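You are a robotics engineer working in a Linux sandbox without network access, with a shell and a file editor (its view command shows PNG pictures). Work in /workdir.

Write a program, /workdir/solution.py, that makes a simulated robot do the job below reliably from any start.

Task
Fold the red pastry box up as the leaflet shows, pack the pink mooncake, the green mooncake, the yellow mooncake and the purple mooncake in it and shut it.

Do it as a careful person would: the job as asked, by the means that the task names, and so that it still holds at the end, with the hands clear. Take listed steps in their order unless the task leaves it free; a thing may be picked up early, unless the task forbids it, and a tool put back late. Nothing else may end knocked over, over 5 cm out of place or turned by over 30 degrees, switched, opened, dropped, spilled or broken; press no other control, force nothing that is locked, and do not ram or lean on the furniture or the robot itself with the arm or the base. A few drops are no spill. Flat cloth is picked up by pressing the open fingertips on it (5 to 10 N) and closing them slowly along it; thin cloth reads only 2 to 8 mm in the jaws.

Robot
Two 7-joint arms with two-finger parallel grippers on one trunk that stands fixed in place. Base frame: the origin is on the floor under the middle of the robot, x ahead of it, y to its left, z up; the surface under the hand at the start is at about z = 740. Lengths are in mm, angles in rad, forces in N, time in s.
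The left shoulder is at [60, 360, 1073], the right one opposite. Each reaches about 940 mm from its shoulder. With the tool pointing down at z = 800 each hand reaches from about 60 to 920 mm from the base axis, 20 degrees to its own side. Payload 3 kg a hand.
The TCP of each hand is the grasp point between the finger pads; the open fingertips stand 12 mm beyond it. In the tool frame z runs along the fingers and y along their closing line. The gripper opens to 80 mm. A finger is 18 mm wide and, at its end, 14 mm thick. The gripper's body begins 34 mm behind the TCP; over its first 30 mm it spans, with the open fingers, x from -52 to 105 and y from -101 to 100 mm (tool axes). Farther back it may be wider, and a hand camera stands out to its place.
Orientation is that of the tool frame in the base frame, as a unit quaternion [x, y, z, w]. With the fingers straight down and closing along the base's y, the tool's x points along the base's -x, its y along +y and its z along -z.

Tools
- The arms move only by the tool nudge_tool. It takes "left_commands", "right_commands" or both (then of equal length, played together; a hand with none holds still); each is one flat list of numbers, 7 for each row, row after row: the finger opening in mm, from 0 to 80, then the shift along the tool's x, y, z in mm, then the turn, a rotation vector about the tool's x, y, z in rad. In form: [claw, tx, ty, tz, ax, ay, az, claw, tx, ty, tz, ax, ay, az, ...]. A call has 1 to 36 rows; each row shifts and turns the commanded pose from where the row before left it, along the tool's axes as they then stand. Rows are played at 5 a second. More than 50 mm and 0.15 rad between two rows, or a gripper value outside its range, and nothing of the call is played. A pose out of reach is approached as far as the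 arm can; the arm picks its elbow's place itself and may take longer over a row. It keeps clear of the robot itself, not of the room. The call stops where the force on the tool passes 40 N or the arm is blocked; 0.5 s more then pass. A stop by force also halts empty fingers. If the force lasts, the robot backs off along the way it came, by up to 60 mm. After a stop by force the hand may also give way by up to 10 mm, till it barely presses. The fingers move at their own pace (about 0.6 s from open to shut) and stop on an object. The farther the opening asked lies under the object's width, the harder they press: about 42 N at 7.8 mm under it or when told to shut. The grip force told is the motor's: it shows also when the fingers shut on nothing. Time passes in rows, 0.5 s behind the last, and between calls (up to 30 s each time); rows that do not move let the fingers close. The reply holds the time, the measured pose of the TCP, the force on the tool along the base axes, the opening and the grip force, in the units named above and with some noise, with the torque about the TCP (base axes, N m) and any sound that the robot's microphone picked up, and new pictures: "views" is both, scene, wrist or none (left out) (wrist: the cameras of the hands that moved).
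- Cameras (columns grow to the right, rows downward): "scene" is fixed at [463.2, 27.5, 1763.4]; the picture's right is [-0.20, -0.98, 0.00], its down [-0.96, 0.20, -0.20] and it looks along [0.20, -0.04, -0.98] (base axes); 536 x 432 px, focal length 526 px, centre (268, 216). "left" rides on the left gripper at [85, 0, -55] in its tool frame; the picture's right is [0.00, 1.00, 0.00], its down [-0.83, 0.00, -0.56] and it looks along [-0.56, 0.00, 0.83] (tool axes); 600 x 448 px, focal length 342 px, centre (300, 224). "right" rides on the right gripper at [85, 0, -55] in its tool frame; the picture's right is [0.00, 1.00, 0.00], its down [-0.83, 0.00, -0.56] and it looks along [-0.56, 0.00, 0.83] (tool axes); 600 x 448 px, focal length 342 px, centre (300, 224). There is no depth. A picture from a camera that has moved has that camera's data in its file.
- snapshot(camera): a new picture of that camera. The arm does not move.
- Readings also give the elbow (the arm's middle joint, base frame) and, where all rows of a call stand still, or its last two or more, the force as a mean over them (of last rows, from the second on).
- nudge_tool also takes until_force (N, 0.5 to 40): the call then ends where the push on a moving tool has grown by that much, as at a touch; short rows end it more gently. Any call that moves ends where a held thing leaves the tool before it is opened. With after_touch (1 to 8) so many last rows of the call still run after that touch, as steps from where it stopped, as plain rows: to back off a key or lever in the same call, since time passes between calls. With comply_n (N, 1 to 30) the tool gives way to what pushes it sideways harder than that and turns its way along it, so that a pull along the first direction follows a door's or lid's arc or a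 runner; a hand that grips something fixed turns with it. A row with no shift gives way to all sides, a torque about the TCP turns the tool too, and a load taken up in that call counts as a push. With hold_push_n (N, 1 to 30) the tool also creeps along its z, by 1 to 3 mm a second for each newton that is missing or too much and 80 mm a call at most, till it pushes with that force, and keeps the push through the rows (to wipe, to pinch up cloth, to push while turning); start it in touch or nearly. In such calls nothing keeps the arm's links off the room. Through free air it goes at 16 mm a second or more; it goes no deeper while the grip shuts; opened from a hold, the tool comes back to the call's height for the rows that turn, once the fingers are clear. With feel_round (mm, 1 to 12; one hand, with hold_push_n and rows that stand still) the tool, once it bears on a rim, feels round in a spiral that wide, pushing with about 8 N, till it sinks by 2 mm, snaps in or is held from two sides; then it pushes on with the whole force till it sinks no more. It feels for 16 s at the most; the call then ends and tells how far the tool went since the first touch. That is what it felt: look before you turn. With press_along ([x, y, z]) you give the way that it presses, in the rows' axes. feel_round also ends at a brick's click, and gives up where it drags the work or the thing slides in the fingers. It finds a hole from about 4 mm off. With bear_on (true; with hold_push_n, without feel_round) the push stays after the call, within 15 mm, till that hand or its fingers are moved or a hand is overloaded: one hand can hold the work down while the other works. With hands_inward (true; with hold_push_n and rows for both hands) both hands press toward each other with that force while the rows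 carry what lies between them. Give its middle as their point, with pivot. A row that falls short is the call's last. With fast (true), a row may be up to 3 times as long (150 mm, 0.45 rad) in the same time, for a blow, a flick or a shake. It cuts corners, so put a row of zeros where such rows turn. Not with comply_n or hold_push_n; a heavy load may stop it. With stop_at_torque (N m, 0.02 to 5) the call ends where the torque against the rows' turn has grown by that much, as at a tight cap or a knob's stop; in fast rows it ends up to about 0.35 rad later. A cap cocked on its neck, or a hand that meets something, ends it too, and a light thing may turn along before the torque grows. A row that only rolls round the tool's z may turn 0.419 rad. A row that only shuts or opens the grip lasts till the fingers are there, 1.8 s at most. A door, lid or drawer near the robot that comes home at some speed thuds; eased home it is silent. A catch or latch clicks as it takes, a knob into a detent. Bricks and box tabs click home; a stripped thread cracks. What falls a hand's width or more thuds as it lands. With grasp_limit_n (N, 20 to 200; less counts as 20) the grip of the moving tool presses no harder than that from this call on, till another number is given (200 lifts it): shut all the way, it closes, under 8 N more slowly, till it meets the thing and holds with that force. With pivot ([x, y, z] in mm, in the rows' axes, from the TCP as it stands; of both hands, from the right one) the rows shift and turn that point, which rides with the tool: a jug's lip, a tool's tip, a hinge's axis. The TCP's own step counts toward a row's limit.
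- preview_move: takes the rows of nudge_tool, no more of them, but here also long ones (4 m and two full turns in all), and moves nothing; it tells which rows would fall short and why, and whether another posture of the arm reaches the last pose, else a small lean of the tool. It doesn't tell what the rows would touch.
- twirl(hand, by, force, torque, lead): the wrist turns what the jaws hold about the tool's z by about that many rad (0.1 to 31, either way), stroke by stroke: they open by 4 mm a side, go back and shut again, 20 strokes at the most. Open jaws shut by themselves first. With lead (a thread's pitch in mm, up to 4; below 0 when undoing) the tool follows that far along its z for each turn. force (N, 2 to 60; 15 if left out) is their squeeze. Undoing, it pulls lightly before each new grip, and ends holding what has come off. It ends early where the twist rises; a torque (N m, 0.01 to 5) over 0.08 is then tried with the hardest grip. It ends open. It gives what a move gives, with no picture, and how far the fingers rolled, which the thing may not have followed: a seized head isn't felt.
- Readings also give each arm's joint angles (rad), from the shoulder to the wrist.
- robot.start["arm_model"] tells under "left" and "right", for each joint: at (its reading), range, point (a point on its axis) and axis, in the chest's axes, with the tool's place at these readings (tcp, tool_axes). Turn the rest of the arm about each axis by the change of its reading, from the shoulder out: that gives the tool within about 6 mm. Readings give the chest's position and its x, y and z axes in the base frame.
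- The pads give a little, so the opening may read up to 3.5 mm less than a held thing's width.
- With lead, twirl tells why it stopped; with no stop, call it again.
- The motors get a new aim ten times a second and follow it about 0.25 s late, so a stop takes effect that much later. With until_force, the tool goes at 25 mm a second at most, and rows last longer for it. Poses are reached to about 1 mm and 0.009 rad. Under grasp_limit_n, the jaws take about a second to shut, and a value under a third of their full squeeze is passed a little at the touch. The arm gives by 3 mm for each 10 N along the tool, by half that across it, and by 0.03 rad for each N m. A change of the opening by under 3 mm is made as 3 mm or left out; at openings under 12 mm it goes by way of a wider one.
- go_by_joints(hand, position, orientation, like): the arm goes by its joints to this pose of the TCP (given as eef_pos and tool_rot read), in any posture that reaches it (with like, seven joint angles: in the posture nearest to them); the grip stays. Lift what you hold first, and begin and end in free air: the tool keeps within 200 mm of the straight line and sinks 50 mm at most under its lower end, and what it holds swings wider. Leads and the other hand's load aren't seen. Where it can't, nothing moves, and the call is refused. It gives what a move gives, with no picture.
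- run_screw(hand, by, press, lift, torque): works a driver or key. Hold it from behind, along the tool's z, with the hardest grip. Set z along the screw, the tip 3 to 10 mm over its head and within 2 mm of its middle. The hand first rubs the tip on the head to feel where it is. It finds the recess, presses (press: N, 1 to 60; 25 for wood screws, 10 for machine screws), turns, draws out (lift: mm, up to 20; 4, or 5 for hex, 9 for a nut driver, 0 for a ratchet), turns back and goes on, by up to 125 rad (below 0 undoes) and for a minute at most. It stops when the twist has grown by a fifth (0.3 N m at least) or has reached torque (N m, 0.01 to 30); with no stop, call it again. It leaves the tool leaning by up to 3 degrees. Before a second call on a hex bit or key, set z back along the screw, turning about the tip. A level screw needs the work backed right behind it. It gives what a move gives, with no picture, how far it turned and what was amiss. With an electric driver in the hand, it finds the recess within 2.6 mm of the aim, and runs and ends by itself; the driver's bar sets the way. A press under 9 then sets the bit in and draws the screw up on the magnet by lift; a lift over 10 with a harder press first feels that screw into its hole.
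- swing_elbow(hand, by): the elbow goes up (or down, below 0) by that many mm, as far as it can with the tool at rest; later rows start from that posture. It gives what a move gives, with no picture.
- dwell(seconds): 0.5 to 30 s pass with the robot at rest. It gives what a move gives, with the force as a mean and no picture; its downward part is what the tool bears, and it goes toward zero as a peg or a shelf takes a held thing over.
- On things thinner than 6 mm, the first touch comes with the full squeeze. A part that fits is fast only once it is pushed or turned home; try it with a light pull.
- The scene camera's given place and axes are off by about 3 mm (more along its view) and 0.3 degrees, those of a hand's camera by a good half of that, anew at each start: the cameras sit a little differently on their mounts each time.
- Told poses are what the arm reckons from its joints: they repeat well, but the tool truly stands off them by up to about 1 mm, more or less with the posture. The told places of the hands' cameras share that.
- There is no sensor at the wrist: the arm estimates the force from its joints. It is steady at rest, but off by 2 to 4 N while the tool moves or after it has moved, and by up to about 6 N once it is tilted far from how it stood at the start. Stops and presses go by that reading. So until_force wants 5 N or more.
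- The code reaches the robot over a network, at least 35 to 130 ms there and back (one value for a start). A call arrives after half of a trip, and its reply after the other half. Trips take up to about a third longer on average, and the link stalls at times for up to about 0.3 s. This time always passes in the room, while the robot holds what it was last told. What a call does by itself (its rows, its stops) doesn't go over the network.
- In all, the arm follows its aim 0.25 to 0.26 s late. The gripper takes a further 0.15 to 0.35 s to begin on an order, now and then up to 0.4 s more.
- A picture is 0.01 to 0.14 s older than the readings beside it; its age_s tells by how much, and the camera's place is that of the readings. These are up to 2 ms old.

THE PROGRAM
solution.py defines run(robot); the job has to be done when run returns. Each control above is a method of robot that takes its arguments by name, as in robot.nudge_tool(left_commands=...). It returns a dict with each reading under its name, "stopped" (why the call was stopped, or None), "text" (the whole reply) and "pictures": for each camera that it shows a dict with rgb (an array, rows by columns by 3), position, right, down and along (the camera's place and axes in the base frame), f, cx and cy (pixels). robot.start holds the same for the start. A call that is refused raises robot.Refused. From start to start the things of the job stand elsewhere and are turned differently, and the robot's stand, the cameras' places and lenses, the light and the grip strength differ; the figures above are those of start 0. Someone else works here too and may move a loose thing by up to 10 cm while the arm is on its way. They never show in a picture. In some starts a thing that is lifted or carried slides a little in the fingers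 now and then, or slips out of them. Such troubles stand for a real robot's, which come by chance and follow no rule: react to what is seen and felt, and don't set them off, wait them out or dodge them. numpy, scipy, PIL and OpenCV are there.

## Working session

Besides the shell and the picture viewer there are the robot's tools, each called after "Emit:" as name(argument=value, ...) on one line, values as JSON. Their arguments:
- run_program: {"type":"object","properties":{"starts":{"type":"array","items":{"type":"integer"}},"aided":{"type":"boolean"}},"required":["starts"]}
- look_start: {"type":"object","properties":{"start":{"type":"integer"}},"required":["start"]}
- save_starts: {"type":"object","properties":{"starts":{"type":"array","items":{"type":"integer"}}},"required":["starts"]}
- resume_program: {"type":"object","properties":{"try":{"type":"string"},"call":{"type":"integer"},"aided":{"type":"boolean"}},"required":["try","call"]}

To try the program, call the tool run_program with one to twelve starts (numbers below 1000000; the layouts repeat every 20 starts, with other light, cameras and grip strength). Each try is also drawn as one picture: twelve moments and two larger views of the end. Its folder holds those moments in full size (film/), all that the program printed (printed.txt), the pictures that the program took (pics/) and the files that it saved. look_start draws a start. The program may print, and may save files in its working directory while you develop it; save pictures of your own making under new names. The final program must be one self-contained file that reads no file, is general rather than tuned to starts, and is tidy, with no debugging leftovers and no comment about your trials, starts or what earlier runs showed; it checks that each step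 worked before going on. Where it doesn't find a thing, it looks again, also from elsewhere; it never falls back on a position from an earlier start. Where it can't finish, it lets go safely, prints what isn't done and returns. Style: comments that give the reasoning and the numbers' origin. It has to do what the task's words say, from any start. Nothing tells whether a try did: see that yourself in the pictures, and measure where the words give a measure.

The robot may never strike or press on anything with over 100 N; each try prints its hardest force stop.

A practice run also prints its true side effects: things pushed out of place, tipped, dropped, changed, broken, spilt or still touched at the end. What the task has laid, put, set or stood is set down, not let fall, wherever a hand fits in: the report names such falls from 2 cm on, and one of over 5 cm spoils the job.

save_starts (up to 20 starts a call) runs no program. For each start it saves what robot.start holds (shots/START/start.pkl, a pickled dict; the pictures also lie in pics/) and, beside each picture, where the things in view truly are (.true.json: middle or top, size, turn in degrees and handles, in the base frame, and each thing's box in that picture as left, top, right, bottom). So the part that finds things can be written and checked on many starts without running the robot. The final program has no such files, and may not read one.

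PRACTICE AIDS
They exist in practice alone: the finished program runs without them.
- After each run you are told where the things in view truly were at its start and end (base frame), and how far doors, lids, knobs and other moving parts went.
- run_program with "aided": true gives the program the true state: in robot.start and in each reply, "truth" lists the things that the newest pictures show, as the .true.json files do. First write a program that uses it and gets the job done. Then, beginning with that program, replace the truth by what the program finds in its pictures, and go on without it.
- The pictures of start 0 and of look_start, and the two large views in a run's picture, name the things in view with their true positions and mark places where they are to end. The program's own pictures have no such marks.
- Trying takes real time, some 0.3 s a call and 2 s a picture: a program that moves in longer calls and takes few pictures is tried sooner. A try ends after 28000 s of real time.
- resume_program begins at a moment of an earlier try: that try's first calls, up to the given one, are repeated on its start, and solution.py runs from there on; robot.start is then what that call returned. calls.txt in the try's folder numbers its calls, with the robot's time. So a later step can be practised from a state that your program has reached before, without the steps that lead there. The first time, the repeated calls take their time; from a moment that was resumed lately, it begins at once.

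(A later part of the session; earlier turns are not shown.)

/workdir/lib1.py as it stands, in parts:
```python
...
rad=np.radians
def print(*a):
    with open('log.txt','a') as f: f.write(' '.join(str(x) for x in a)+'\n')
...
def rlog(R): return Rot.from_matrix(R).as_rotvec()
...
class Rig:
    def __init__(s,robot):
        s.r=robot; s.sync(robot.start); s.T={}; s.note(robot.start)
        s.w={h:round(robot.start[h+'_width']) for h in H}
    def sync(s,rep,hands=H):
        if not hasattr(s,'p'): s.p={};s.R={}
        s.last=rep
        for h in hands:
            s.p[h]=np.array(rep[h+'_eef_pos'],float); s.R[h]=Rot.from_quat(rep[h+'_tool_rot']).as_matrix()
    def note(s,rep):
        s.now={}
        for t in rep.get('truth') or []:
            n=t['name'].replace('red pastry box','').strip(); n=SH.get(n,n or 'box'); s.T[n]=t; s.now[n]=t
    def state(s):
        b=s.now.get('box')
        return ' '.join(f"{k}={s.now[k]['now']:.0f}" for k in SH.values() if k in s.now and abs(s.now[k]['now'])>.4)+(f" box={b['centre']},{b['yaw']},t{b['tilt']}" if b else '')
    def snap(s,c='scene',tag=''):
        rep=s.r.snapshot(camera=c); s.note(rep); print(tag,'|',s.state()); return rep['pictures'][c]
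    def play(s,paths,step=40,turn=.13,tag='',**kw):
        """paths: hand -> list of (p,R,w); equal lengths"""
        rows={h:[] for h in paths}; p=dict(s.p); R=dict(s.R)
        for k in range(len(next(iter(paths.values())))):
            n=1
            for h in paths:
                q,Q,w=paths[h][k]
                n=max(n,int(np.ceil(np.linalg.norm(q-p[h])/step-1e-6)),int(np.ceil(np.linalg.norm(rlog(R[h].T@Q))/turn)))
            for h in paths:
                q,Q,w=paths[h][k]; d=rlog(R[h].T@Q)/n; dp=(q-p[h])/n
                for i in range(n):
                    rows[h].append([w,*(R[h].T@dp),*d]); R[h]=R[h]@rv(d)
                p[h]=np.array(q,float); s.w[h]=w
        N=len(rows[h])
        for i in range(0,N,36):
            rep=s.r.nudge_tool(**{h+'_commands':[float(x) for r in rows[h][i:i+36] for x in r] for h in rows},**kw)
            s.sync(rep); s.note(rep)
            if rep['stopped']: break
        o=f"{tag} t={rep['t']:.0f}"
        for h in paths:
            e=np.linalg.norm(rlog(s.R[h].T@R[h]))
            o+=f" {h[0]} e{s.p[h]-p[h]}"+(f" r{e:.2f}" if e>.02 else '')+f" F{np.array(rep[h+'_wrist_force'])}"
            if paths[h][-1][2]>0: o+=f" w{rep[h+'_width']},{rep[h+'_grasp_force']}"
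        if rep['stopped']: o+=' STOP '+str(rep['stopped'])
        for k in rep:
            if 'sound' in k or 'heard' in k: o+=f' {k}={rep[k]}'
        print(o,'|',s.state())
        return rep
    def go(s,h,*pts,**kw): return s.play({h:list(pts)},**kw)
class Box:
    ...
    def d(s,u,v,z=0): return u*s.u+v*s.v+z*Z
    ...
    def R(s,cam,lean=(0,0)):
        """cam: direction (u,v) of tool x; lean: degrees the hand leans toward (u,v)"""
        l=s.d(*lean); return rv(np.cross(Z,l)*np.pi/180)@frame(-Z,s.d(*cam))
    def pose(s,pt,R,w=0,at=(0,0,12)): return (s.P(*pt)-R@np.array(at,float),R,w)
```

Emit:
run_program(starts=[3], aided=true)

```text
start 3: the program ran to its end; ended at 39 s after 27 calls; force stops 0; side effects: pastry box is still touched; picture: runs/005_start3/film.png
truly, at the start (base frame, mm): red pastry box middle [587.0, 116.0, 750.0], turned 180.0 degrees; pink mooncake middle [513.0, 362.0, 760.0], turned 149.0 degrees; red pastry box inside top [587.0, 114.0, 752.0], turned 180.0 degrees; green mooncake middle [546.0, -371.0, 757.0], turned -61.0 degrees; yellow mooncake middle [737.0, 293.0, 760.0], turned -5.0 degrees; purple mooncake middle [748.0, -278.0, 759.0], turned -95.0 degrees; red pastry box lid flap middle [585.0, -194.0, 750.0], turned to 0.0 degrees (shut 90.0, open 0.0); red pastry box right lid wing middle [493.0, -98.0, 750.0], turned to 0.0 degrees (shut 90.0, open 0.0); red pastry box lid middle [585.0, -95.0, 750.0], turned to 0.0 degrees (shut 90.0, open 0.0); red pastry box left lid wing middle [678.0, -99.0, 750.0], turned to 0.0 degrees (shut 90.0, open 0.0); red pastry box right back ear middle [483.0, 9.0, 750.0], turned to 0.0 degrees (shut 90.0, open 0.0); red pastry box back wall middle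 [586.0, 8.0, 750.0], turned to -0.0 degrees (shut 90.0, open 0.0); red pastry box right front ear middle [484.0, 224.0, 750.0], turned to -0.0 degrees (shut 90.0, open 0.0); maple pastry board middle [586.0, 22.0, 744.0], turned -90.0 degrees; red pastry box inner wall middle [588.0, 283.0, 750.0], turned to 0.0 degrees (shut 90.0, open 0.0); red pastry box wall top middle [588.0, 254.0, 750.0], turned to 0.0 degrees (shut 90.0, open 0.0)
truly, at the end (base frame, mm): red pastry box middle [590.0, 116.0, 750.0], turned -180.0 degrees; pink mooncake middle [514.0, 362.0, 760.0], turned 149.0 degrees; red pastry box inside top [590.0, 114.0, 752.0], turned -180.0 degrees; green mooncake middle [546.0, -371.0, 757.0], turned -61.0 degrees; yellow mooncake middle [737.0, 293.0, 760.0], turned -5.0 degrees; purple mooncake middle [749.0, -278.0, 759.0], turned -96.0 degrees; red pastry box front wall middle [589.0, 224.0, 750.0], turned to 0.0 degrees (shut 90.0, open 0.0); red pastry box wall top middle [589.0, 254.0, 750.0], turned to -0.0 degrees (shut 90.0, open 0.0); red pastry box right side middle [487.0, 115.0, 751.0], turned to 1.0 degrees (shut 90.0, open 0.0); red pastry box right back ear middle [488.0, 8.0, 751.0], turned to 0.0 degrees (shut 90.0, open 0.0); red pastry box inner wall middle [589.0, 284.0, 750.0], turned to -0.0 degrees (shut 90.0, open 0.0); red pastry box right front ear middle [486.0, 223.0, 751.0], turned to 0.0 degrees (shut 90.0, open 0.0); red pastry box left front ear middle [692.0, 224.0, 750.0], turned to 0.0 degrees (shut 90.0, open 0.0); red pastry box left side middle [693.0, 117.0, 750.0], turned to 0.0 degrees (shut 90.0, open 0.0); maple pastry board middle [586.0, 22.0, 744.0], turned -90.0 degrees; red pastry box back wall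 middle [591.0, 8.0, 750.0], turned to -0.0 degrees (shut 90.0, open 0.0)
truly, parts that move: red pastry box lid flap turns from 90 (shut) to 0 (open) degrees: 0 at the start, 0 to 0 on the way, 0 at the end; red pastry box right lid wing turns from 90 (shut) to 0 (open) degrees: 0 at the start, 0 to 0 on the way, 0 at the end; red pastry box lid turns from 90 (shut) to 0 (open) degrees: 0 at the start, 0 to 0 on the way, 0 at the end; red pastry box left lid wing turns from 90 (shut) to 0 (open) degrees: 0 at the start, 0 to 0 on the way, 0 at the end; red pastry box right back ear turns from 90 (shut) to 0 (open) degrees: 0 at the start, 0 to 0 on the way, 0 at the end; red pastry box back wall turns from 90 (shut) to 0 (open) degrees: -0 at the start, -0 to -0 on the way, -0 at the end; red pastry box right front ear turns from 90 (shut) to 0 (open) degrees: -0 at the start, -0 to -0 on the way, 0 at the end; red pastry box inner wall turns from 90 (shut) to 0 (open) degrees: 0 at the start, 0 to 0 on the way, -0 at the end
```

```bash
/workdir/lg
```

```text
/workdir/runs/005_start3/
above t=3 l e[ 0.6 -0.2  0.4] F[-0.8  1.2  0.7] r e[ 0.1 -0.3  0.4] F[ 2.9 -0.2  1.6] |  box=[587.0, 116.0, 750.0],180.0,t0
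 t=4 l e[-0.8  0.3  0.3] F[-0.2  0.1  0. ] r e[ 0.   0.6 -0.5] F[ 0.9 -0.7  1.9] |  box=[587.0, 116.0, 750.0],180.0,t0
 |  box=[587.0, 116.0, 750.0],180.0,t0
57.9, -210.0, 1284.8]
left joints allow a turn about the tool's z of: [2.793, -4.363]
chest position: [-0.1, -0.0, 1073.0]
chest axes: [[1.0, 0.0, 0.0003], [0.0, 1.0, 0.0001], [-0.0003, -0.0001, 1.0]] [586.5, 176.4, 766.6] [-3.9, 1.3, 13.2]
touch t=8 r e[-0.4  0.3  3.4] F[-2.2 -3.5 12.2] |  box=[587.0, 116.0, 750.0],180.0,t0
[436.6, 66.3, 761.4] [-2.2, -3.3, 12.1] [586.6, 176.4, 766.6] [-4.2, 1.6, 15.1]
[436.6, 66.3, 761.4] [-2.1, -3.4, 12.2] [586.7, 176.4, 766.6] [-3.9, 1.6, 15.0]
[436.6, 66.3, 761.4] [-1.5, -2.7, 9.9] [586.7, 176.4, 766.6] [-4.0, 1.5, 14.9]
[436.7, 66.3, 761.4] [-0.9, -1.9, 7.6] [586.8, 176.4, 766.6] [-3.7, 1.5, 15.0]
[436.7, 66.4, 761.4] [-0.3, -0.9, 5.2] [586.8, 176.4, 766.6] [-3.7, 1.4, 15.1]
[437.5, 66.1, 761.7] [1.3, -0.2, 1.6] [586.9, 176.4, 766.6] [-3.9, 1.5, 15.2]
[437.1, 66.0, 763.0] [1.1, -0.9, 1.2] [586.9, 176.4, 766.6] [-3.8, 1.3, 15.2]
edge t=18 r e[-0.2  0.3  0.3] F[1.1 0.3 2.9] |  box=[587.0, 116.0, 750.0],180.0,t0
edge t=19 r e[-1.2  0.2  0.6] F[-4.9  0.7  3.7] |  box=[588.0, 116.0, 750.0],180.0,t0
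a5 t=20 r e[ 0.4 -1.1 -2.6] F[-3.2  0.8 -0.8] | rS=1 box=[590.0, 116.0, 750.0],-180.0,t0
a10 t=21 r e[1.9 1.1 1.4] F[2.3 0.6 0.4] | rS=1 box=[590.0, 116.0, 750.0],-180.0,t0
a20 t=22 r e[-1.2 -0.2  0.3] F[ 1.   1.2 -0.6] | rS=1 box=[590.0, 116.0, 750.0],-180.0,t0
a30 t=24 r e[-0.1 -0.  -0.5] F[ 1.3 -1.7  1.7] | rS=1 box=[590.0, 116.0, 750.0],-180.0,t0
a45 t=25 r e[ 0. -0.  0.] F[-0.8 -0.5  1.2] | rS=1 box=[590.0, 116.0, 750.0],-180.0,t0
a60 t=26 r e[ 0.  -0.1  0.2] F[0.7 0.5 1.3] | rS=1 box=[590.0, 116.0, 750.0],-180.0,t0
a75 t=28 r e[ 0.1 -0.9  0. ] F[1.6 0.8 0.6] | rS=1 box=[590.0, 116.0, 750.0],-180.0,t0
a90 t=29 r e[0.3 0.4 0.3] F[-0.1  0.   1.2] | rS=1 box=[590.0, 116.0, 750.0],-180.0,t0
 | rS=1 box=[590.0, 116.0, 750.0],-180.0,t0
back t=33 r e[ 0.9  0.3 -0.7] F[ 1.2 -1.7  3.3] | rS=1 box=[590.0, 116.0, 750.0],-180.0,t0
 | rS=1 box=[590.0, 116.0, 750.0],-180.0,t0
 | rS=1 box=[590.0, 116.0, 750.0],-180.0,t0
```

```bash
cd /workdir; python3 - <<'E'
s=open('lib1.py').read()
s=s.replace("""        s.r=robot; s.sync(robot.start); s.T={}""","""        s.r=robot; s.p={};s.R={};s.mp={};s.mR={}; s.read(robot.start); s.sync(robot.start); s.T={}""")
s=s.replace("""    def note(s,rep):""","""    def read(s,rep):
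        s.last=rep
        for h in H:
            s.mp[h]=np.array(rep[h+'_eef_pos'],float); s.mR[h]=Rot.from_quat(rep[h+'_tool_rot']).as_matrix()
    def press(s,h,n,rows=4,**kw):
        rep=s.r.nudge_tool(**{h+'_commands':[s.w[h],0,0,0,0,0,0]*rows},hold_push_n=n,bear_on=True,press_along=list(s.R[h].T@-Z),**kw)
        s.read(rep); s.note(rep); print('press',s.mp[h]-s.p[h],rep[h+'_wrist_force'],rep['stopped'],'|',s.state()); s.sync(rep,[h])
    def note(s,rep):""")
s=s.replace("""            s.sync(rep); s.note(rep)
            if rep['stopped']: break
""","""            s.read(rep); s.note(rep)
            if rep['stopped']: break
        if rep['stopped']: s.sync(rep,list(paths))
        else: s.p.update({h:p[h] for h in paths}); s.R.update({h:R[h] for h in paths})
""")
s=s.replace("e=np.linalg.norm(rlog(s.R[h].T@R[h]))","e=np.linalg.norm(rlog(s.mR[h].T@R[h]))").replace("e{s.p[h]-p[h]}","e{s.mp[h]-p[h]}")
s=s.replace("""        if rep['stopped']: o+=' STOP '+str(rep['stopped'])""","""        for h in H:
            if h not in paths and np.linalg.norm(rep[h+'_wrist_force'])>5: o+=f" ({h[0]} d{s.mp[h]-s.p[h]} F{np.array(rep[h+'_wrist_force'])})"
        if rep['stopped']: o+=' STOP '+str(rep['stopped'])[:110]""")
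open('lib1.py','w').write(s)
E
cat > solution.py <<'E'
import sys
sys.path.insert(0,'/workdir')
from lib1 import *
from lib1 import print
def run(robot):
    g=Rig(robot); b=Box(g.T['box']['centre'],g.T['box']['yaw'])
    F,L=b.F,b.L
    Rh=b.R((0,-1),(0,-25)); Rp=b.R((0,1),(0,0))
    g.play({F:[b.pose((10,-55,80),Rh,80)],L:[b.pose((-145,50,80),Rp)]},tag='above')
    g.play({F:[b.pose((10,-55,10),Rh,80)],L:[b.pose((-150,50,8),Rp)]},step=20)
    g.snap()
    g.press(F,25)
    at=(0,13.5*np.sign(Rp[:,1]@b.u),12)
    g.go(L,b.pose((-133,50,0),Rp,at=at),step=3,tag='touch')
    for u in (-130,-128,-126): g.go(L,b.pose((u,50,0),Rp,at=at),step=2,tag=f'edge{u}')
    for a in (2,4,6,8,10,15,20,30,45,60,75,90):
        r=49.5 if a<25 else 48
        g.go(L,b.pose((-76.5-r*np.cos(rad(a)),50,r*np.sin(rad(a))*(1 if a<40 else .8)),Rp,at=at),step=3,tag=f'a{a}')
        if a in (10,45): g.snap()
    g.snap()
    g.go(L,b.pose((-150,50,45),Rp,at=at),step=5,tag='back')
    robot.dwell(seconds=5)
    g.snap()
E
```

```text
(no output)
```

Emit:
run_program(starts=[3], aided=true)

```text
start 3: the program ran to its end; ended at 33 s after 26 calls; force stops 0; side effects: pastry box is still touched; picture: runs/006_start3/film.png
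truly, at the start (base frame, mm): red pastry box middle [587.0, 116.0, 750.0], turned 180.0 degrees; pink mooncake middle [513.0, 362.0, 760.0], turned 149.0 degrees; red pastry box inside top [587.0, 114.0, 752.0], turned 180.0 degrees; green mooncake middle [546.0, -371.0, 757.0], turned -61.0 degrees; yellow mooncake middle [737.0, 293.0, 760.0], turned -5.0 degrees; purple mooncake middle [748.0, -278.0, 759.0], turned -95.0 degrees; red pastry box lid flap middle [585.0, -194.0, 750.0], turned to 0.0 degrees (shut 90.0, open 0.0); red pastry box right lid wing middle [493.0, -98.0, 750.0], turned to 0.0 degrees (shut 90.0, open 0.0); red pastry box lid middle [585.0, -95.0, 750.0], turned to 0.0 degrees (shut 90.0, open 0.0); red pastry box left lid wing middle [678.0, -99.0, 750.0], turned to 0.0 degrees (shut 90.0, open 0.0); red pastry box right back ear middle [483.0, 9.0, 750.0], turned to 0.0 degrees (shut 90.0, open 0.0); red pastry box back wall middle [586.0, 8.0, 750.0], turned to -0.0 degrees (shut 90.0, open 0.0); red pastry box right front ear middle [484.0, 224.0, 750.0], turned to -0.0 degrees (shut 90.0, open 0.0); maple pastry board middle [586.0, 22.0, 744.0], turned -90.0 degrees; red pastry box inner wall middle [588.0, 283.0, 750.0], turned to 0.0 degrees (shut 90.0, open 0.0); red pastry box wall top middle [588.0, 254.0, 750.0], turned to 0.0 degrees (shut 90.0, open 0.0)
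truly, at the end (base frame, mm): red pastry box middle [594.0, 118.0, 750.0], turned -178.0 degrees; pink mooncake middle [514.0, 362.0, 760.0], turned 149.0 degrees; red pastry box inside top [594.0, 116.0, 752.0], turned -178.0 degrees; green mooncake middle [546.0, -371.0, 757.0], turned -61.0 degrees; yellow mooncake middle [737.0, 293.0, 760.0], turned -5.0 degrees; purple mooncake middle [749.0, -278.0, 759.0], turned -96.0 degrees; red pastry box front wall middle [590.0, 226.0, 750.0], turned to 0.0 degrees (shut 90.0, open 0.0); red pastry box wall top middle [590.0, 256.0, 750.0], turned to -0.0 degrees (shut 90.0, open 0.0); red pastry box right side middle [491.0, 115.0, 753.0], turned to 6.3 degrees (shut 90.0, open 0.0); red pastry box right back ear middle [494.0, 7.0, 753.0], turned to 0.0 degrees (shut 90.0, open 0.0); red pastry box left front ear middle [693.0, 229.0, 750.0], turned to 0.0 degrees (shut 90.0, open 0.0); red pastry box inner wall middle [589.0, 286.0, 751.0], turned to -0.0 degrees (shut 90.0, open 0.0); red pastry box left side middle [697.0, 121.0, 750.0], turned to 0.0 degrees (shut 90.0, open 0.0); red pastry box right front ear middle [488.0, 222.0, 753.0], turned to 0.0 degrees (shut 90.0, open 0.0); maple pastry board middle [586.0, 22.0, 744.0], turned -90.0 degrees; red pastry box back wall middle [597.0, 10.0, 750.0], turned to 0.0 degrees (shut 90.0, open 0.0)
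truly, parts that move: red pastry box lid flap turns from 90 (shut) to 0 (open) degrees: 0 at the start, 0 to 0 on the way, 0 at the end; red pastry box right lid wing turns from 90 (shut) to 0 (open) degrees: 0 at the start, 0 to 0 on the way, 0 at the end; red pastry box lid turns from 90 (shut) to 0 (open) degrees: 0 at the start, 0 to 0 on the way, 0 at the end; red pastry box left lid wing turns from 90 (shut) to 0 (open) degrees: 0 at the start, 0 to 0 on the way, 0 at the end; red pastry box right back ear turns from 90 (shut) to 0 (open) degrees: 0 at the start, 0 to 0 on the way, 0 at the end; red pastry box back wall turns from 90 (shut) to 0 (open) degrees: -0 at the start, -0 to -0 on the way, 0 at the end; red pastry box right front ear turns from 90 (shut) to 0 (open) degrees: -0 at the start, -0 to -0 on the way, 0 at the end; red pastry box inner wall turns from 90 (shut) to 0 (open) degrees: 0 at the start, 0 to 0 on the way, -0 at the end
```

```bash
/workdir/lg
```

```text
/workdir/runs/006_start3/
above t=4 l e[ 0.1 -0.2  0.1] F[0.6 1.1 0.4] w79.9,0.0 r e[ 0.3 -0.2  1.2] F[ 0.5 -0.1  1.6] |  box=[587.0, 116.0, 750.0],180.0,t0
 t=6 l e[ 0.4 -0.1 -0.6] F[-0.2  1.2  1.3] w79.9,0.1 r e[-0.3 -0.4  0.1] F[ 1.1 -0.9  1.9] |  box=[587.0, 116.0, 750.0],180.0,t0
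 |  box=[587.0, 116.0, 750.0],180.0,t0
press [ 0.8 -0.2 -3.4] [-6.4, 0.4, 24.1] None |  box=[587.0, 116.0, 750.0],180.0,t0
touch t=9 r e[-0.6 -0.5  0.6] F[-1.3  0.7  0.5] (l d[0. 0. 0.] F[-6.1  0.2 24. ]) |  box=[587.0, 116.0, 750.0],180.0,t0
edge-130 t=10 r e[-0.5 -0.2  0.4] F[-3.3 -0.8  4.8] (l d[0.1 0.  0. ] F[-6.   0.3 23.9]) |  box=[587.0, 116.0, 750.0],180.0,t0
edge-128 t=10 r e[-2.3 -0.2  0.4] F[-5.9 -1.2  5.3] (l d[0.1 0.  0. ] F[-5.9  0.4 23.9]) |  box=[587.0, 116.0, 750.0],180.0,t0
edge-126 t=11 r e[-3.2 -0.5  0.6] F[-8.  -2.1  6.1] (l d[ 0.8  0.2 -0.1] F[-6.8  1.4 27.2]) |  box=[588.0, 116.0, 750.0],180.0,t0
a2 t=12 r e[-1.6 -0.8 -0.6] F[-5.7 -0.3  0.2] (l d[1.8 0.5 0. ] F[-4.6  1.3 23.7]) |  box=[589.0, 116.0, 750.0],180.0,t0
a4 t=13 r e[-1.5 -0.7 -1.2] F[-5.8  1.   0. ] (l d[1.8 0.5 0. ] F[-4.1  1.2 23.3]) | rS=2 box=[589.0, 116.0, 750.0],-180.0,t0
a6 t=13 r e[-1.6 -0.9 -1.6] F[-5.4 -1.1 -0.6] (l d[1.9 0.5 0. ] F[-4.3  1.3 23.6]) | rS=3 box=[589.0, 116.0, 750.0],-180.0,t0
a8 t=14 r e[-1.4 -1.  -1.7] F[-4.8 -0.4 -0.6] (l d[1.9 0.5 0. ] F[-4.1  1.2 23.5]) | rS=5 box=[589.0, 116.0, 750.0],-180.0,t0
a10 t=15 r e[-1.6 -1.1 -1.8] F[-5.2 -0.7 -1.1] (l d[2.  0.5 0. ] F[-4.1  1.1 23.5]) | rS=7 box=[590.0, 116.0, 750.0],-180.0,t0
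 | rS=7 box=[590.0, 116.0, 750.0],-180.0,t0
a15 t=16 r e[-1.8 -1.2 -2.2] F[-3.9 -0.5 -1.3] (l d[2.1 0.5 0. ] F[-3.3  1.2 25.4]) | rS=11 box=[590.0, 116.0, 750.0],-180.0,t0
a20 t=17 r e[-2.2 -1.2 -2.4] F[-3.3 -1.3 -2.2] (l d[2.2 0.5 0. ] F[-2.6  0.6 25.2]) | rS=14 box=[590.0, 116.0, 750.0],-180.0,t0
a30 t=18 r e[-3.8 -1.1 -2.1] F[-5.8 -1.4 -2. ] (l d[ 2.5  0.4 -0.3] F[-1.8  0.6 24.8]) | rS=23 box=[590.0, 116.0, 750.0],-180.0,t0
a45 t=19 r e[-4.3 -2.1 -2.1] F[-8.5 -2.1 -0.3] (l d[3.7 1.4 0. ] F[-0.1  1.3 23.3]) | rS=25 box=[594.0, 118.0, 750.0],-178.0,t0
 | rS=25 box=[594.0, 118.0, 750.0],-178.0,t0
a60 t=21 r e[-0.3 -0.6  0.4] F[ 1.4 -0.6 -0.3] (l d[ 3.7  1.4 -0.1] F[-1.   1.4 24.1]) | rS=6 box=[594.0, 118.0, 750.0],-178.0,t0
a75 t=22 r e[-0.6 -0.3  0.6] F[ 1.7  0.6 -0.2] (l d[ 3.7  1.4 -0.1] F[ 0.5  0.3 24.2]) | rS=6 box=[594.0, 118.0, 750.0],-178.0,t0
a90 t=24 r e[-0.6 -0.8 -0.1] F[ 1.  -1.4  1.1] (l d[ 3.7  1.4 -0.1] F[ 0.4  0.3 24.1]) | rS=6 box=[594.0, 118.0, 750.0],-178.0,t0
 | rS=6 box=[594.0, 118.0, 750.0],-178.0,t0
back t=28 r e[-0.4 -0.2  0.1] F[2.4 0.5 1.7] (l d[ 3.6  1.4 -0.1] F[ 0.3  0.2 24.3]) | rS=6 box=[594.0, 118.0, 750.0],-178.0,t0
 | rS=6 box=[594.0, 118.0, 750.0],-178.0,t0
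```

```bash
cd /workdir; cat >> lib1.py <<'E'
def s1pose(b,h0,inw,cam,sp,beta,w,sink,zc=3):
    """inner finger's outer corner at sp inside the hinge point h0"""
    inw=np.array(inw,float)
    R=b.R(cam,inw*beta); sg=np.sign(R[:,1]@b.d(*inw))
    q=np.array(h0)+inw*sp
    return b.pose((q[0],q[1],zc-sink),R,w,at=(0,sg*(w/2+13.5),12))
E
cat > solution.py <<'E'
import sys
sys.path.insert(0,'/workdir')
from lib1 import *
from lib1 import print
def run(robot):
    g=Rig(robot); b=Box(g.T['box']['centre'],g.T['box']['yaw'])
    F,L=b.F,b.L
    g.go(F,(g.p[F]+b.d(-50,-100,0),g.R[F],80))
    P=lambda beta,w,sink,sp=36:s1pose(b,(-76.5,0),(1,0),(0,1),sp,beta,w,sink)
    g.go(L,P(-2,80,-80),tag='above')
    g.go(L,P(-2,80,-6),step=20)
    g.snap(L); g.snap()
    g.go(L,P(-2,80,6),step=3,tag='down')
    for w in (77,74): g.go(L,P(-2,w,6),P(-2,w,6),tag=f'w{w}')
    for beta,w in ((2,74),(6,74),(10,71),(14,71),(18,68),(22,68),(26,65),(30,62),(30,56),(30,50),(30,44),(30,38),(30,32)):
        g.go(L,P(beta,w,5),step=3,turn=.03,tag=f'b{beta} w{w}')
        if (beta,w) in ((14,71),(30,62),(30,44),(30,32)): g.snap(L)
    g.go(L,P(30,60,5),step=5,tag='open')
    g.go(L,P(30,80,-5),P(10,80,-60),step=10,tag='open')
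    g.snap()
E
```

```text
(no output)
```

Emit:
run_program(starts=[3], aided=true)

```text
start 3: the program ran to its end; ended at 29 s after 28 calls; force stops 0; side effects: none; picture: runs/007_start3/film.png
truly, at the start (base frame, mm): red pastry box middle [587.0, 116.0, 750.0], turned 180.0 degrees; pink mooncake middle [513.0, 362.0, 760.0], turned 149.0 degrees; red pastry box inside top [587.0, 114.0, 752.0], turned 180.0 degrees; green mooncake middle [546.0, -371.0, 757.0], turned -61.0 degrees; yellow mooncake middle [737.0, 293.0, 760.0], turned -5.0 degrees; purple mooncake middle [748.0, -278.0, 759.0], turned -95.0 degrees; red pastry box lid flap middle [585.0, -194.0, 750.0], turned to 0.0 degrees (shut 90.0, open 0.0); red pastry box right lid wing middle [493.0, -98.0, 750.0], turned to 0.0 degrees (shut 90.0, open 0.0); red pastry box lid middle [585.0, -95.0, 750.0], turned to 0.0 degrees (shut 90.0, open 0.0); red pastry box left lid wing middle [678.0, -99.0, 750.0], turned to 0.0 degrees (shut 90.0, open 0.0); red pastry box right back ear middle [483.0, 9.0, 750.0], turned to 0.0 degrees (shut 90.0, open 0.0); red pastry box back wall middle [586.0, 8.0, 750.0], turned to -0.0 degrees (shut 90.0, open 0.0); red pastry box right front ear middle [484.0, 224.0, 750.0], turned to -0.0 degrees (shut 90.0, open 0.0); maple pastry board middle [586.0, 22.0, 744.0], turned -90.0 degrees; red pastry box inner wall middle [588.0, 283.0, 750.0], turned to 0.0 degrees (shut 90.0, open 0.0); red pastry box wall top middle [588.0, 254.0, 750.0], turned to 0.0 degrees (shut 90.0, open 0.0)
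truly, at the end (base frame, mm): red pastry box middle [591.0, 117.0, 750.0], turned 180.0 degrees; pink mooncake middle [514.0, 362.0, 760.0], turned 149.0 degrees; red pastry box inside top [591.0, 116.0, 752.0], turned 180.0 degrees; green mooncake middle [546.0, -371.0, 757.0], turned -61.0 degrees; yellow mooncake middle [737.0, 293.0, 760.0], turned -5.0 degrees; purple mooncake middle [749.0, -278.0, 759.0], turned -96.0 degrees; red pastry box right side middle [488.0, 118.0, 751.0], turned to 0.5 degrees (shut 90.0, open 0.0); red pastry box right back ear middle [488.0, 10.0, 751.0], turned to 0.0 degrees (shut 90.0, open 0.0); red pastry box right front ear middle [488.0, 225.0, 751.0], turned to 0.0 degrees (shut 90.0, open 0.0); maple pastry board middle [586.0, 22.0, 744.0], turned -90.0 degrees; red pastry box back wall middle [591.0, 9.0, 750.0], turned to 0.0 degrees (shut 90.0, open 0.0); red pastry box front wall middle [591.0, 226.0, 751.0], turned to 0.0 degrees (shut 90.0, open 0.0); red pastry box wall top middle [592.0, 255.0, 751.0], turned to -0.0 degrees (shut 90.0, open 0.0); red pastry box inner wall middle [592.0, 285.0, 751.0], turned to -0.0 degrees (shut 90.0, open 0.0); red pastry box left side middle [694.0, 117.0, 751.0], turned to 0.0 degrees (shut 90.0, open 0.0); red pastry box right lid wing middle [498.0, -97.0, 751.0], turned to 0.0 degrees (shut 90.0, open 0.0)
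truly, parts that move: red pastry box lid flap turns from 90 (shut) to 0 (open) degrees: 0 at the start, 0 to 0 on the way, 0 at the end; red pastry box right lid wing turns from 90 (shut) to 0 (open) degrees: 0 at the start, 0 to 0 on the way, 0 at the end; red pastry box lid turns from 90 (shut) to 0 (open) degrees: 0 at the start, 0 to 0 on the way, 0 at the end; red pastry box left lid wing turns from 90 (shut) to 0 (open) degrees: 0 at the start, 0 to 0 on the way, 0 at the end; red pastry box right back ear turns from 90 (shut) to 0 (open) degrees: 0 at the start, 0 to 0 on the way, 0 at the end; red pastry box back wall turns from 90 (shut) to 0 (open) degrees: -0 at the start, -0 to -0 on the way, 0 at the end; red pastry box right front ear turns from 90 (shut) to 0 (open) degrees: -0 at the start, -0 to -0 on the way, 0 at the end; red pastry box inner wall turns from 90 (shut) to 0 (open) degrees: 0 at the start, 0 to 0 on the way, -0 at the end
```

```bash
/workdir/lg
```

```text
/workdir/runs/007_start3/
 t=1 l e[ 0.  -0.1 -0.1] F[ 0.2  0.5 -1.1] w79.9,0.0 |  box=[587.0, 116.0, 750.0],180.0,t0
above t=4 r e[ 0.4 -0.2  0.3] F[ 1.2 -0.4  2.3] w79.9,0.1 |  box=[587.0, 116.0, 750.0],180.0,t0
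 t=6 r e[-0.   0.1  0.6] F[ 0.7 -0.6  1.2] w79.9,0.0 |  box=[587.0, 116.0, 750.0],180.0,t0
 |  box=[587.0, 116.0, 750.0],180.0,t0
 |  box=[587.0, 116.0, 750.0],180.0,t0
down t=7 r e[ 0.6 -0.1  7.1] F[-1.4 -7.2 18. ] w79.9,0.0 |  box=[587.0, 116.0, 750.0],180.0,t0
w77 t=9 r e[-0.5  0.2  7.1] F[-2.2 -6.  18.8] w78.3,2.6 |  box=[587.0, 116.0, 750.0],180.0,t0
w74 t=10 r e[-1.1  0.5  7.1] F[-4.4 -3.5 18.7] w76.4,3.8 |  box=[587.0, 117.0, 750.0],180.0,t0
b2 w74 t=11 r e[0.4 1.  4.5] F[-1.4  0.4 11.2] w75.6,2.2 | rS=4 box=[589.0, 117.0, 750.0],179.0,t0
b6 w74 t=12 r e[1.5 0.8 4.1] F[ 0.4 -0.9  9.4] w74.0,0.0 | rS=0 box=[589.0, 117.0, 750.0],179.0,t0
b10 w71 t=14 r e[0.9 0.9 4.2] F[-0.9 -2.   9.4] w70.2,0.0 | rS=0 box=[588.0, 117.0, 750.0],179.0,t0
b14 w71 t=15 r e[1.  0.9 4.2] F[-0.5 -3.2  9.7] w69.9,0.1 | rS=0 box=[588.0, 117.0, 750.0],179.0,t0
 | rS=0 box=[588.0, 117.0, 750.0],179.0,t0
b18 w68 t=16 r e[1.1 0.6 4.1] F[-3.  -3.2  9.7] w65.9,0.0 | rS=0 box=[588.0, 117.0, 750.0],179.0,t0
b22 w68 t=17 r e[0.9 0.7 4.1] F[ 0.1 -0.2  9.1] w66.2,0.1 | rS=0 box=[588.0, 117.0, 750.0],179.0,t0
b26 w65 t=18 r e[0.2 1.2 4.6] F[-2.2  0.7 10.9] w65.6,0.0 | rS=0 box=[588.0, 117.0, 750.0],180.0,t0
b30 w62 t=19 r e[0.9 0.8 4. ] F[-3.8 -2.2 11.1] w59.7,0.1 | rS=0 box=[588.0, 117.0, 750.0],180.0,t0
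 | rS=0 box=[588.0, 117.0, 750.0],180.0,t0
b30 w56 t=21 r e[0.7 1.1 4. ] F[-3.8  0.1 11.3] w54.3,0.1 | rS=0 box=[588.0, 117.0, 750.0],180.0,t0
b30 w50 t=22 r e[1.2 1.2 4.3] F[-0.6  0.4 11.3] w48.9,0.0 | rS=0 box=[589.0, 117.0, 750.0],180.0,t0
b30 w44 t=23 r e[0.8 0.9 4.4] F[-1.2  0.9 10.7] w42.4,0.1 | rS=0 box=[588.0, 117.0, 750.0],180.0,t0
 | rS=0 box=[588.0, 117.0, 750.0],180.0,t0
b30 w38 t=24 r e[1.3 1.4 4.4] F[-0.2 -1.4 11.4] w36.2,0.1 | rS=0 box=[589.0, 117.0, 750.0],180.0,t0
b30 w32 t=26 r e[0.2 0.9 4.4] F[-3.5 -1.3 12.4] w30.5,0.1 | rS=0 box=[588.0, 117.0, 750.0],180.0,t0
 | rS=0 box=[588.0, 117.0, 750.0],180.0,t0
open t=27 r e[3.8 0.8 4.2] F[3.  1.8 9. ] w59.4,0.1 | rS=0 box=[592.0, 117.0, 750.0],180.0,t0
open t=29 r e[-0.1 -0.2 -0.3] F[ 1.2 -1.   2.4] w79.9,0.1 | rS=0 box=[591.0, 117.0, 750.0],180.0,t0
 | rS=0 box=[591.0, 117.0, 750.0],180.0,t0
```

```bash
cd /workdir; cat > mp.py <<'E'
import sys,glob,cv2,numpy as np,os
# montage of the newest run's pictures: mp.py [cols] [scale] [names...]
d=os.environ.get('D') or sorted(glob.glob('/workdir/runs/*/'))[-1]
cols=int(sys.argv[1]); k=float(sys.argv[2])
fs=[f for f in sorted(glob.glob(d+'/pics/*.png')) if not os.path.basename(f).startswith('000')]
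if len(sys.argv)>3: fs=[f for f in fs if any(n in os.path.basename(f) for n in sys.argv[3:])]
ims=[]
for f in fs:
    im=cv2.imread(f)
    if 'scene' not in f: im=im[::-1,::-1].copy()
    im=cv2.resize(im,(int(600*k),int(448*k)),interpolation=cv2.INTER_AREA if k<1 else cv2.INTER_CUBIC); cv2.putText(im,os.path.basename(f)[:-4],(5,18),0,.6,(255,255,0),2); ims.append(im)
while len(ims)%cols: ims.append(np.zeros_like(ims[0]))
cv2.imwrite('/workdir/v/a.png',np.vstack([np.hstack(ims[i:i+cols]) for i in range(0,len(ims),cols)]))
print([os.path.basename(f) for f in fs])
E
python3 mp.py 3 0.8
```

```text
['005_right.png', '006_scene.png', '015_right.png', '021_right.png', '026_right.png', '029_right.png', '033_scene.png']
```

View /workdir/v/a.png

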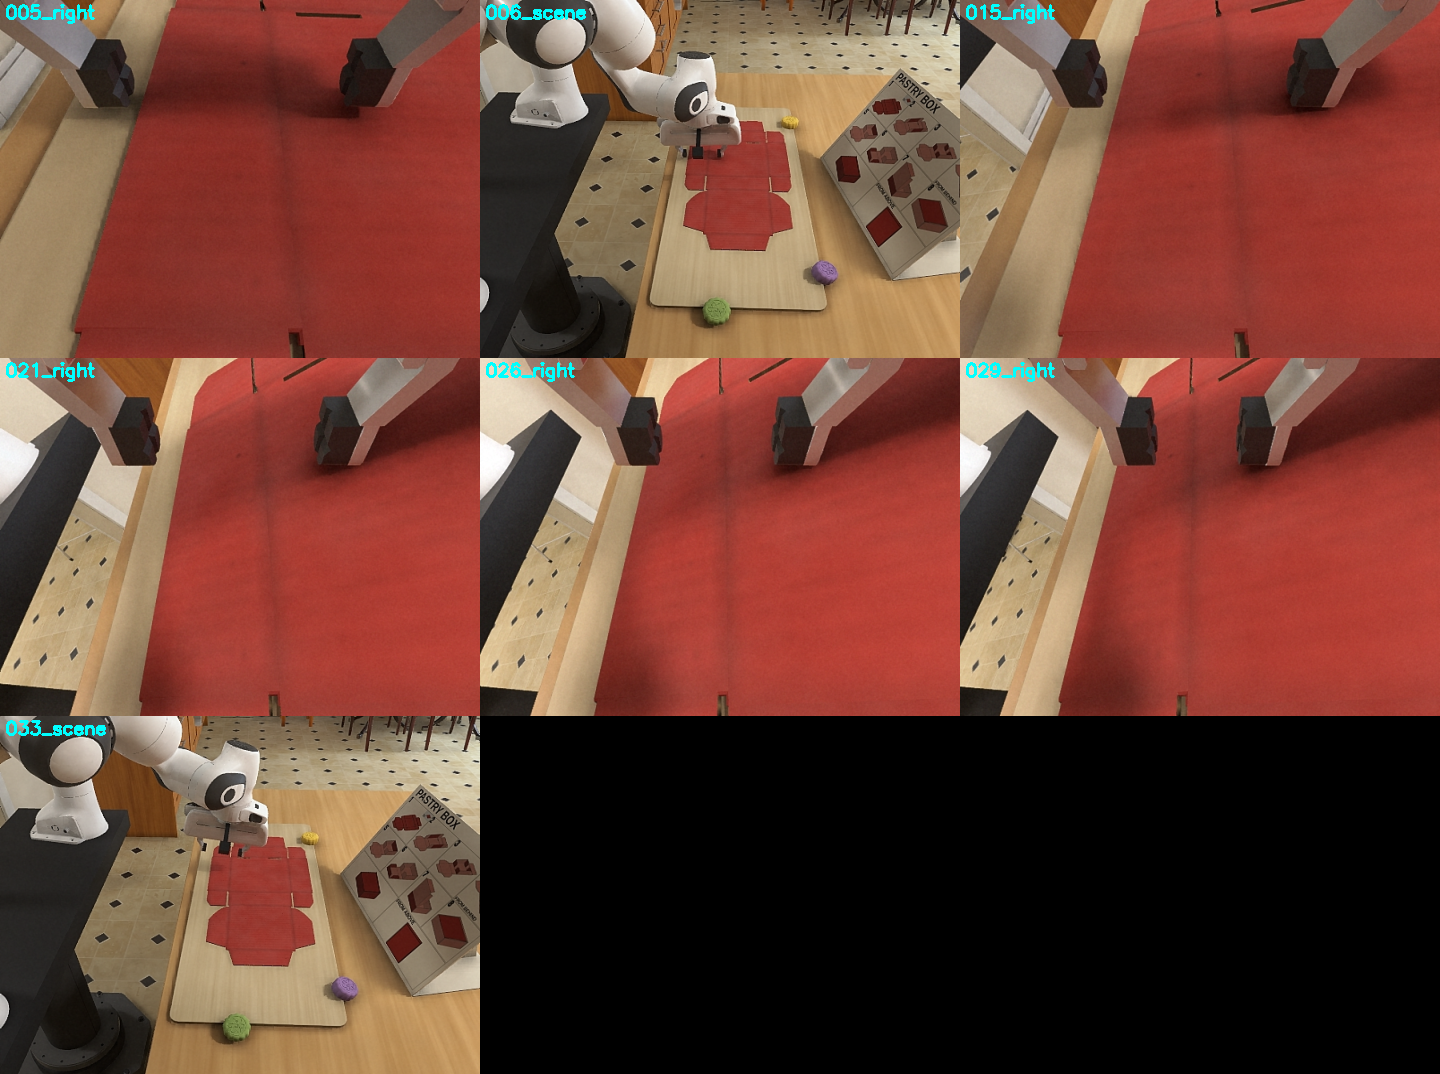

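```bash
cd /workdir; python3 - <<'E'
s=open('lib1.py').read()
s=s.replace("def s1pose(b,h0,inw,cam,sp,beta,w,sink,zc=3):","def s1pose(b,h0,inw,cam,sp,beta,w,sink,zc=3,sq=0):").replace("zc-sink),R,w,at","zc-sink),R,w-sq,at")
s=s.replace("""F{np.array(rep[h+'_wrist_force'])}"
            if""","""F{np.array(rep[h+'_wrist_force'])}"+(f" M{np.round(rep[h+'_moment'],2).tolist()}" if getattr(s,'M',0) else '')
            if""")
open('lib1.py','w').write(s)
E
cat > solution.py <<'E'
import sys
sys.path.insert(0,'/workdir')
from lib1 import *
from lib1 import print
def run(robot):
    g=Rig(robot); b=Box(g.T['box']['centre'],g.T['box']['yaw']); g.M=1
    F,L=b.F,b.L
    g.go(F,(g.p[F]+b.d(-50,-100,0),g.R[F],80))
    P=lambda beta,w,sink,sq=0,sp=36:s1pose(b,(-76.5,0),(1,0),(0,1),sp,beta,w,sink,sq=sq)
    g.go(L,P(-2,80,-80),tag='above')
    g.go(L,P(-2,80,-6),step=20)
    g.snap()
    g.go(L,P(-2,80,8),step=3,tag='down')
    for sq in (3,6): g.go(L,P(-2,76,8,sq),P(-2,76,8,sq),tag=f'sq{sq}')
    for beta,w in ((0,76),(2,76),(4,75),(6,75),(10,74),(14,73),(18,71),(22,69),(26,67),(30,64),(30,58),(30,52),(30,46),(30,40),(30,34)):
        g.go(L,P(beta,w,9,6),step=3,turn=.03,tag=f'b{beta} w{w}')
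        if (beta,w) in ((14,73),(30,64),(30,46),(30,34)): g.snap(L)
    g.go(L,P(30,60,5),step=5,tag='open')
    g.go(L,P(30,80,-5),P(10,80,-60),step=10,tag='open')
    g.snap()
E
```

```text
(no output)
```

Emit:
run_program(starts=[3], aided=true)

```text
start 3: the program ran to its end; ended at 32 s after 29 calls; force stops 1, the hardest at 40 N; side effects: none; picture: runs/008_start3/film.png
truly, at the start (base frame, mm): red pastry box middle [587.0, 116.0, 750.0], turned 180.0 degrees; pink mooncake middle [513.0, 362.0, 760.0], turned 149.0 degrees; red pastry box inside top [587.0, 114.0, 752.0], turned 180.0 degrees; green mooncake middle [546.0, -371.0, 757.0], turned -61.0 degrees; yellow mooncake middle [737.0, 293.0, 760.0], turned -5.0 degrees; purple mooncake middle [748.0, -278.0, 759.0], turned -95.0 degrees; red pastry box lid flap middle [585.0, -194.0, 750.0], turned to 0.0 degrees (shut 90.0, open 0.0); red pastry box right lid wing middle [493.0, -98.0, 750.0], turned to 0.0 degrees (shut 90.0, open 0.0); red pastry box lid middle [585.0, -95.0, 750.0], turned to 0.0 degrees (shut 90.0, open 0.0); red pastry box left lid wing middle [678.0, -99.0, 750.0], turned to 0.0 degrees (shut 90.0, open 0.0); red pastry box right back ear middle [483.0, 9.0, 750.0], turned to 0.0 degrees (shut 90.0, open 0.0); red pastry box back wall middle [586.0, 8.0, 750.0], turned to -0.0 degrees (shut 90.0, open 0.0); red pastry box right front ear middle [484.0, 224.0, 750.0], turned to -0.0 degrees (shut 90.0, open 0.0); maple pastry board middle [586.0, 22.0, 744.0], turned -90.0 degrees; red pastry box inner wall middle [588.0, 283.0, 750.0], turned to 0.0 degrees (shut 90.0, open 0.0); red pastry box wall top middle [588.0, 254.0, 750.0],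 turned to 0.0 degrees (shut 90.0, open 0.0)
truly, at the end (base frame, mm): red pastry box middle [597.0, 117.0, 750.0], turned 179.0 degrees; pink mooncake middle [514.0, 362.0, 760.0], turned 149.0 degrees; red pastry box inside top [597.0, 115.0, 752.0], turned 179.0 degrees; green mooncake middle [546.0, -371.0, 757.0], turned -61.0 degrees; yellow mooncake middle [737.0, 293.0, 760.0], turned -5.0 degrees; purple mooncake middle [749.0, -278.0, 759.0], turned -96.0 degrees; red pastry box right side middle [493.0, 118.0, 751.0], turned to 0.1 degrees (shut 90.0, open 0.0); red pastry box right back ear middle [492.0, 11.0, 751.0], turned to 0.1 degrees (shut 90.0, open 0.0); red pastry box right front ear middle [495.0, 226.0, 751.0], turned to 0.0 degrees (shut 90.0, open 0.0); maple pastry board middle [586.0, 22.0, 744.0], turned -90.0 degrees; red pastry box back wall middle [595.0, 8.0, 750.0], turned to -0.0 degrees (shut 90.0, open 0.0); red pastry box front wall middle [598.0, 225.0, 751.0], turned to 0.0 degrees (shut 90.0, open 0.0); red pastry box wall top middle [599.0, 255.0, 751.0], turned to 0.0 degrees (shut 90.0, open 0.0); red pastry box inner wall middle [599.0, 284.0, 751.0], turned to 0.0 degrees (shut 90.0, open 0.0); red pastry box left side middle [700.0, 115.0, 751.0], turned to 0.0 degrees (shut 90.0, open 0.0); red pastry box right lid wing middle [501.0, -97.0, 750.0], turned to 0.0 degrees (shut 90.0, open 0.0)
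truly, parts that move: red pastry box lid flap turns from 90 (shut) to 0 (open) degrees: 0 at the start, 0 to 0 on the way, 0 at the end; red pastry box right lid wing turns from 90 (shut) to 0 (open) degrees: 0 at the start, 0 to 0 on the way, 0 at the end; red pastry box lid turns from 90 (shut) to 0 (open) degrees: 0 at the start, 0 to 0 on the way, 0 at the end; red pastry box left lid wing turns from 90 (shut) to 0 (open) degrees: 0 at the start, 0 to 0 on the way, 0 at the end; red pastry box right back ear turns from 90 (shut) to 0 (open) degrees: 0 at the start, 0 to 0.1 on the way, 0.1 at the end; red pastry box back wall turns from 90 (shut) to 0 (open) degrees: -0 at the start, -0 to -0 on the way, -0 at the end; red pastry box right front ear turns from 90 (shut) to 0 (open) degrees: -0 at the start, -0 to -0 on the way, 0 at the end; red pastry box inner wall turns from 90 (shut) to 0 (open) degrees: 0 at the start, 0 to 0 on the way, 0 at the end
```

```bash
/workdir/lg
```

```text
/workdir/runs/008_start3/
 t=1 l e[ 0.  -0.1 -0.1] F[ 0.2  0.5 -1.1] M[-0.1, -0.05, 0.02] w79.9,0.0 |  box=[587.0, 116.0, 750.0],180.0,t0
above t=4 r e[ 0.4 -0.2  0.3] F[ 1.2 -0.4  2.3] M[0.06, 0.16, -0.15] w79.9,0.1 |  box=[587.0, 116.0, 750.0],180.0,t0
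 t=6 r e[-0.   0.1  0.6] F[ 0.7 -0.6  1.2] M[0.05, 0.29, -0.15] w79.9,0.0 |  box=[587.0, 116.0, 750.0],180.0,t0
 |  box=[587.0, 116.0, 750.0],180.0,t0
down t=7 r e[-0.  -0.2  9. ] F[-3.  -8.6 21.5] M[0.06, 0.52, -0.08] w79.9,0.0 |  box=[587.0, 116.0, 750.0],180.0,t0
sq3 t=9 r e[0.4 0.9 9. ] F[-3.5 -4.5 20. ] M[-0.23, 0.43, 0.04] w73.7,1.1 |  box=[589.0, 117.0, 750.0],179.0,t0
sq6 t=10 r e[0.4 1.  9. ] F[-4.8 -5.5 20.3] M[-0.27, 0.22, 0.02] w73.4,8.1 |  box=[589.0, 117.0, 750.0],179.0,t0
b0 w76 t=11 r e[0.6 1.1 8.5] r0.03 F[1.1 0.5 1.8] M[-0.2, 0.26, -0.19] w74.5,1.8 STOP stopped in row 2 (right hand): the force on the tool passed its limit at 40 N (the readings are from after the |  box=[592.0, 117.0, 750.0],179.0,t0
b2 w76 t=12 r e[1.3 1.2 7.9] r0.02 F[-1.6 -4.4 17.9] M[0.08, -0.44, -0.19] w69.4,0.1 |  box=[591.0, 117.0, 750.0],179.0,t0
b4 w75 t=13 r e[1.  1.5 7.6] r0.02 F[-2.5 -4.6 17.1] M[-0.11, -0.5, -0.18] w69.1,0.1 |  box=[591.0, 117.0, 750.0],179.0,t0
b6 w75 t=14 r e[1.1 1.6 7.2] r0.03 F[-1.9 -3.3 17. ] M[-0.14, -0.33, -0.19] w69.1,0.0 |  box=[591.0, 117.0, 750.0],179.0,t0
b10 w74 t=15 r e[0.8 1.3 6.6] r0.02 F[-4.4 -3.  16.1] M[-0.04, -0.6, -0.07] w68.6,0.0 |  box=[591.0, 117.0, 750.0],179.0,t0
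b14 w73 t=17 r e[1.9 1.7 6.7] r0.02 F[-2.5 -2.1 12.4] M[0.08, -0.57, -0.1] w65.1,0.0 |  box=[591.0, 117.0, 750.0],179.0,t0
 |  box=[591.0, 117.0, 750.0],179.0,t0
b18 w71 t=18 r e[0.7 1.7 6.4] F[-2.7 -2.8 16.1] M[0.05, -0.57, -0.06] w66.2,0.0 |  box=[592.0, 117.0, 750.0],179.0,t0
b22 w69 t=20 r e[1.6 1.4 6. ] F[-2.4 -2.  16.2] M[-0.09, -0.52, 0.01] w61.3,0.1 |  box=[591.0, 117.0, 750.0],179.0,t0
b26 w67 t=21 r e[0.8 1.5 6.4] F[-4.3 -0.6 15.9] M[-0.12, -0.47, -0.16] w60.8,0.0 |  box=[591.0, 117.0, 750.0],179.0,t0
b30 w64 t=22 r e[1.2 1.4 6.1] F[-2.4 -0.4 16.4] M[0.07, -0.61, -0.26] w55.9,0.0 |  box=[591.0, 117.0, 750.0],179.0,t0
 |  box=[591.0, 117.0, 750.0],179.0,t0
b30 w58 t=23 r e[1.3 1.7 6.1] F[-4.7 -1.2 15.8] M[-0.18, -0.69, -0.04] w49.4,0.1 |  box=[591.0, 117.0, 750.0],179.0,t0
b30 w52 t=24 r e[0.7 1.5 6. ] F[-4.2 -3.3 16.3] M[0.1, -0.41, -0.21] w43.2,0.1 |  box=[590.0, 117.0, 750.0],179.0,t0
b30 w46 t=26 r e[1.3 1.7 6.1] F[-3.9 -2.7 18.8] M[0.02, -0.67, -0.25] w38.1,0.0 |  box=[591.0, 118.0, 750.0],179.0,t0
 |  box=[591.0, 118.0, 750.0],179.0,t0
b30 w40 t=27 r e[1.  1.8 6.5] F[-2.   1.1 17.2] M[-0.07, -0.56, 0.16] w32.1,0.1 |  box=[591.0, 117.0, 750.0],179.0,t0
b30 w34 t=28 r e[1.1 1.8 6.4] F[-2.2 -0.2 16.4] M[0.06, -0.26, 0.03] w25.9,0.1 |  box=[591.0, 117.0, 750.0],179.0,t0
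 |  box=[591.0, 117.0, 750.0],179.0,t0
open t=30 r e[2.3 2.5 4.3] F[2.  1.8 9.3] M[0.26, -0.33, 0.08] w59.1,0.0 |  box=[596.0, 118.0, 750.0],179.0,t0
open t=32 r e[ 0.9 -0.1 -0.9] F[1.3 1.3 0.1] M[-0.17, 0.2, -0.04] w79.9,0.1 |  box=[597.0, 117.0, 750.0],179.0,t0
 |  box=[597.0, 117.0, 750.0],179.0,t0
```

```bash
cd /workdir; cat > solution.py <<'E'
import sys
sys.path.insert(0,'/workdir')
from lib1 import *
from lib1 import print
def run(robot):
    g=Rig(robot); b=Box(g.T['box']['centre'],g.T['box']['yaw'])
    F,L=b.F,b.L
    Rh=b.R((0,-1),(0,-25)); Rp=b.R((0,1),(0,0))
    g.play({F:[b.pose((10,-45,80),Rh,80)],L:[b.pose((-150,40,80),Rp)]},tag='above')
    g.play({F:[b.pose((10,-45,10),Rh,80)],L:[b.pose((-150,40,8),Rp)]},step=20)
    g.snap()
    g.press(F,25)
    def P(s,z,lean=0):
        R=b.R((0,1),(-lean,0))
        return b.pose((-76.5+s,40,z),R,at=(0,13.5*np.sign(R[:,1]@b.u),12))
    g.go(L,P(-57,0),step=3,tag='touch')
    g.go(L,P(-49,0),step=2,tag='edge')
    for a in (10,20,30,40,50,60,70):
        g.go(L,*[P(-49*np.cos(rad(x)),52*np.sin(rad(x))+1.5) for x in (a-7.5,a-5,a-2.5,a)],tag=f'a{a}')
    for s,z in ((-12,46),(-6,42),(0,40),(6,38)):
        g.go(L,P(s,z),step=2,tag=f's{s}')
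    for s in (6,12,18,24,30):
        g.go(L,P(s,38),step=3,tag=f's{s}')
        g.go(L,P(-35,38),step=8,tag='back')
    g.snap()
    robot.dwell(seconds=20)
    g.snap()
E
```

```text
(no output)
```

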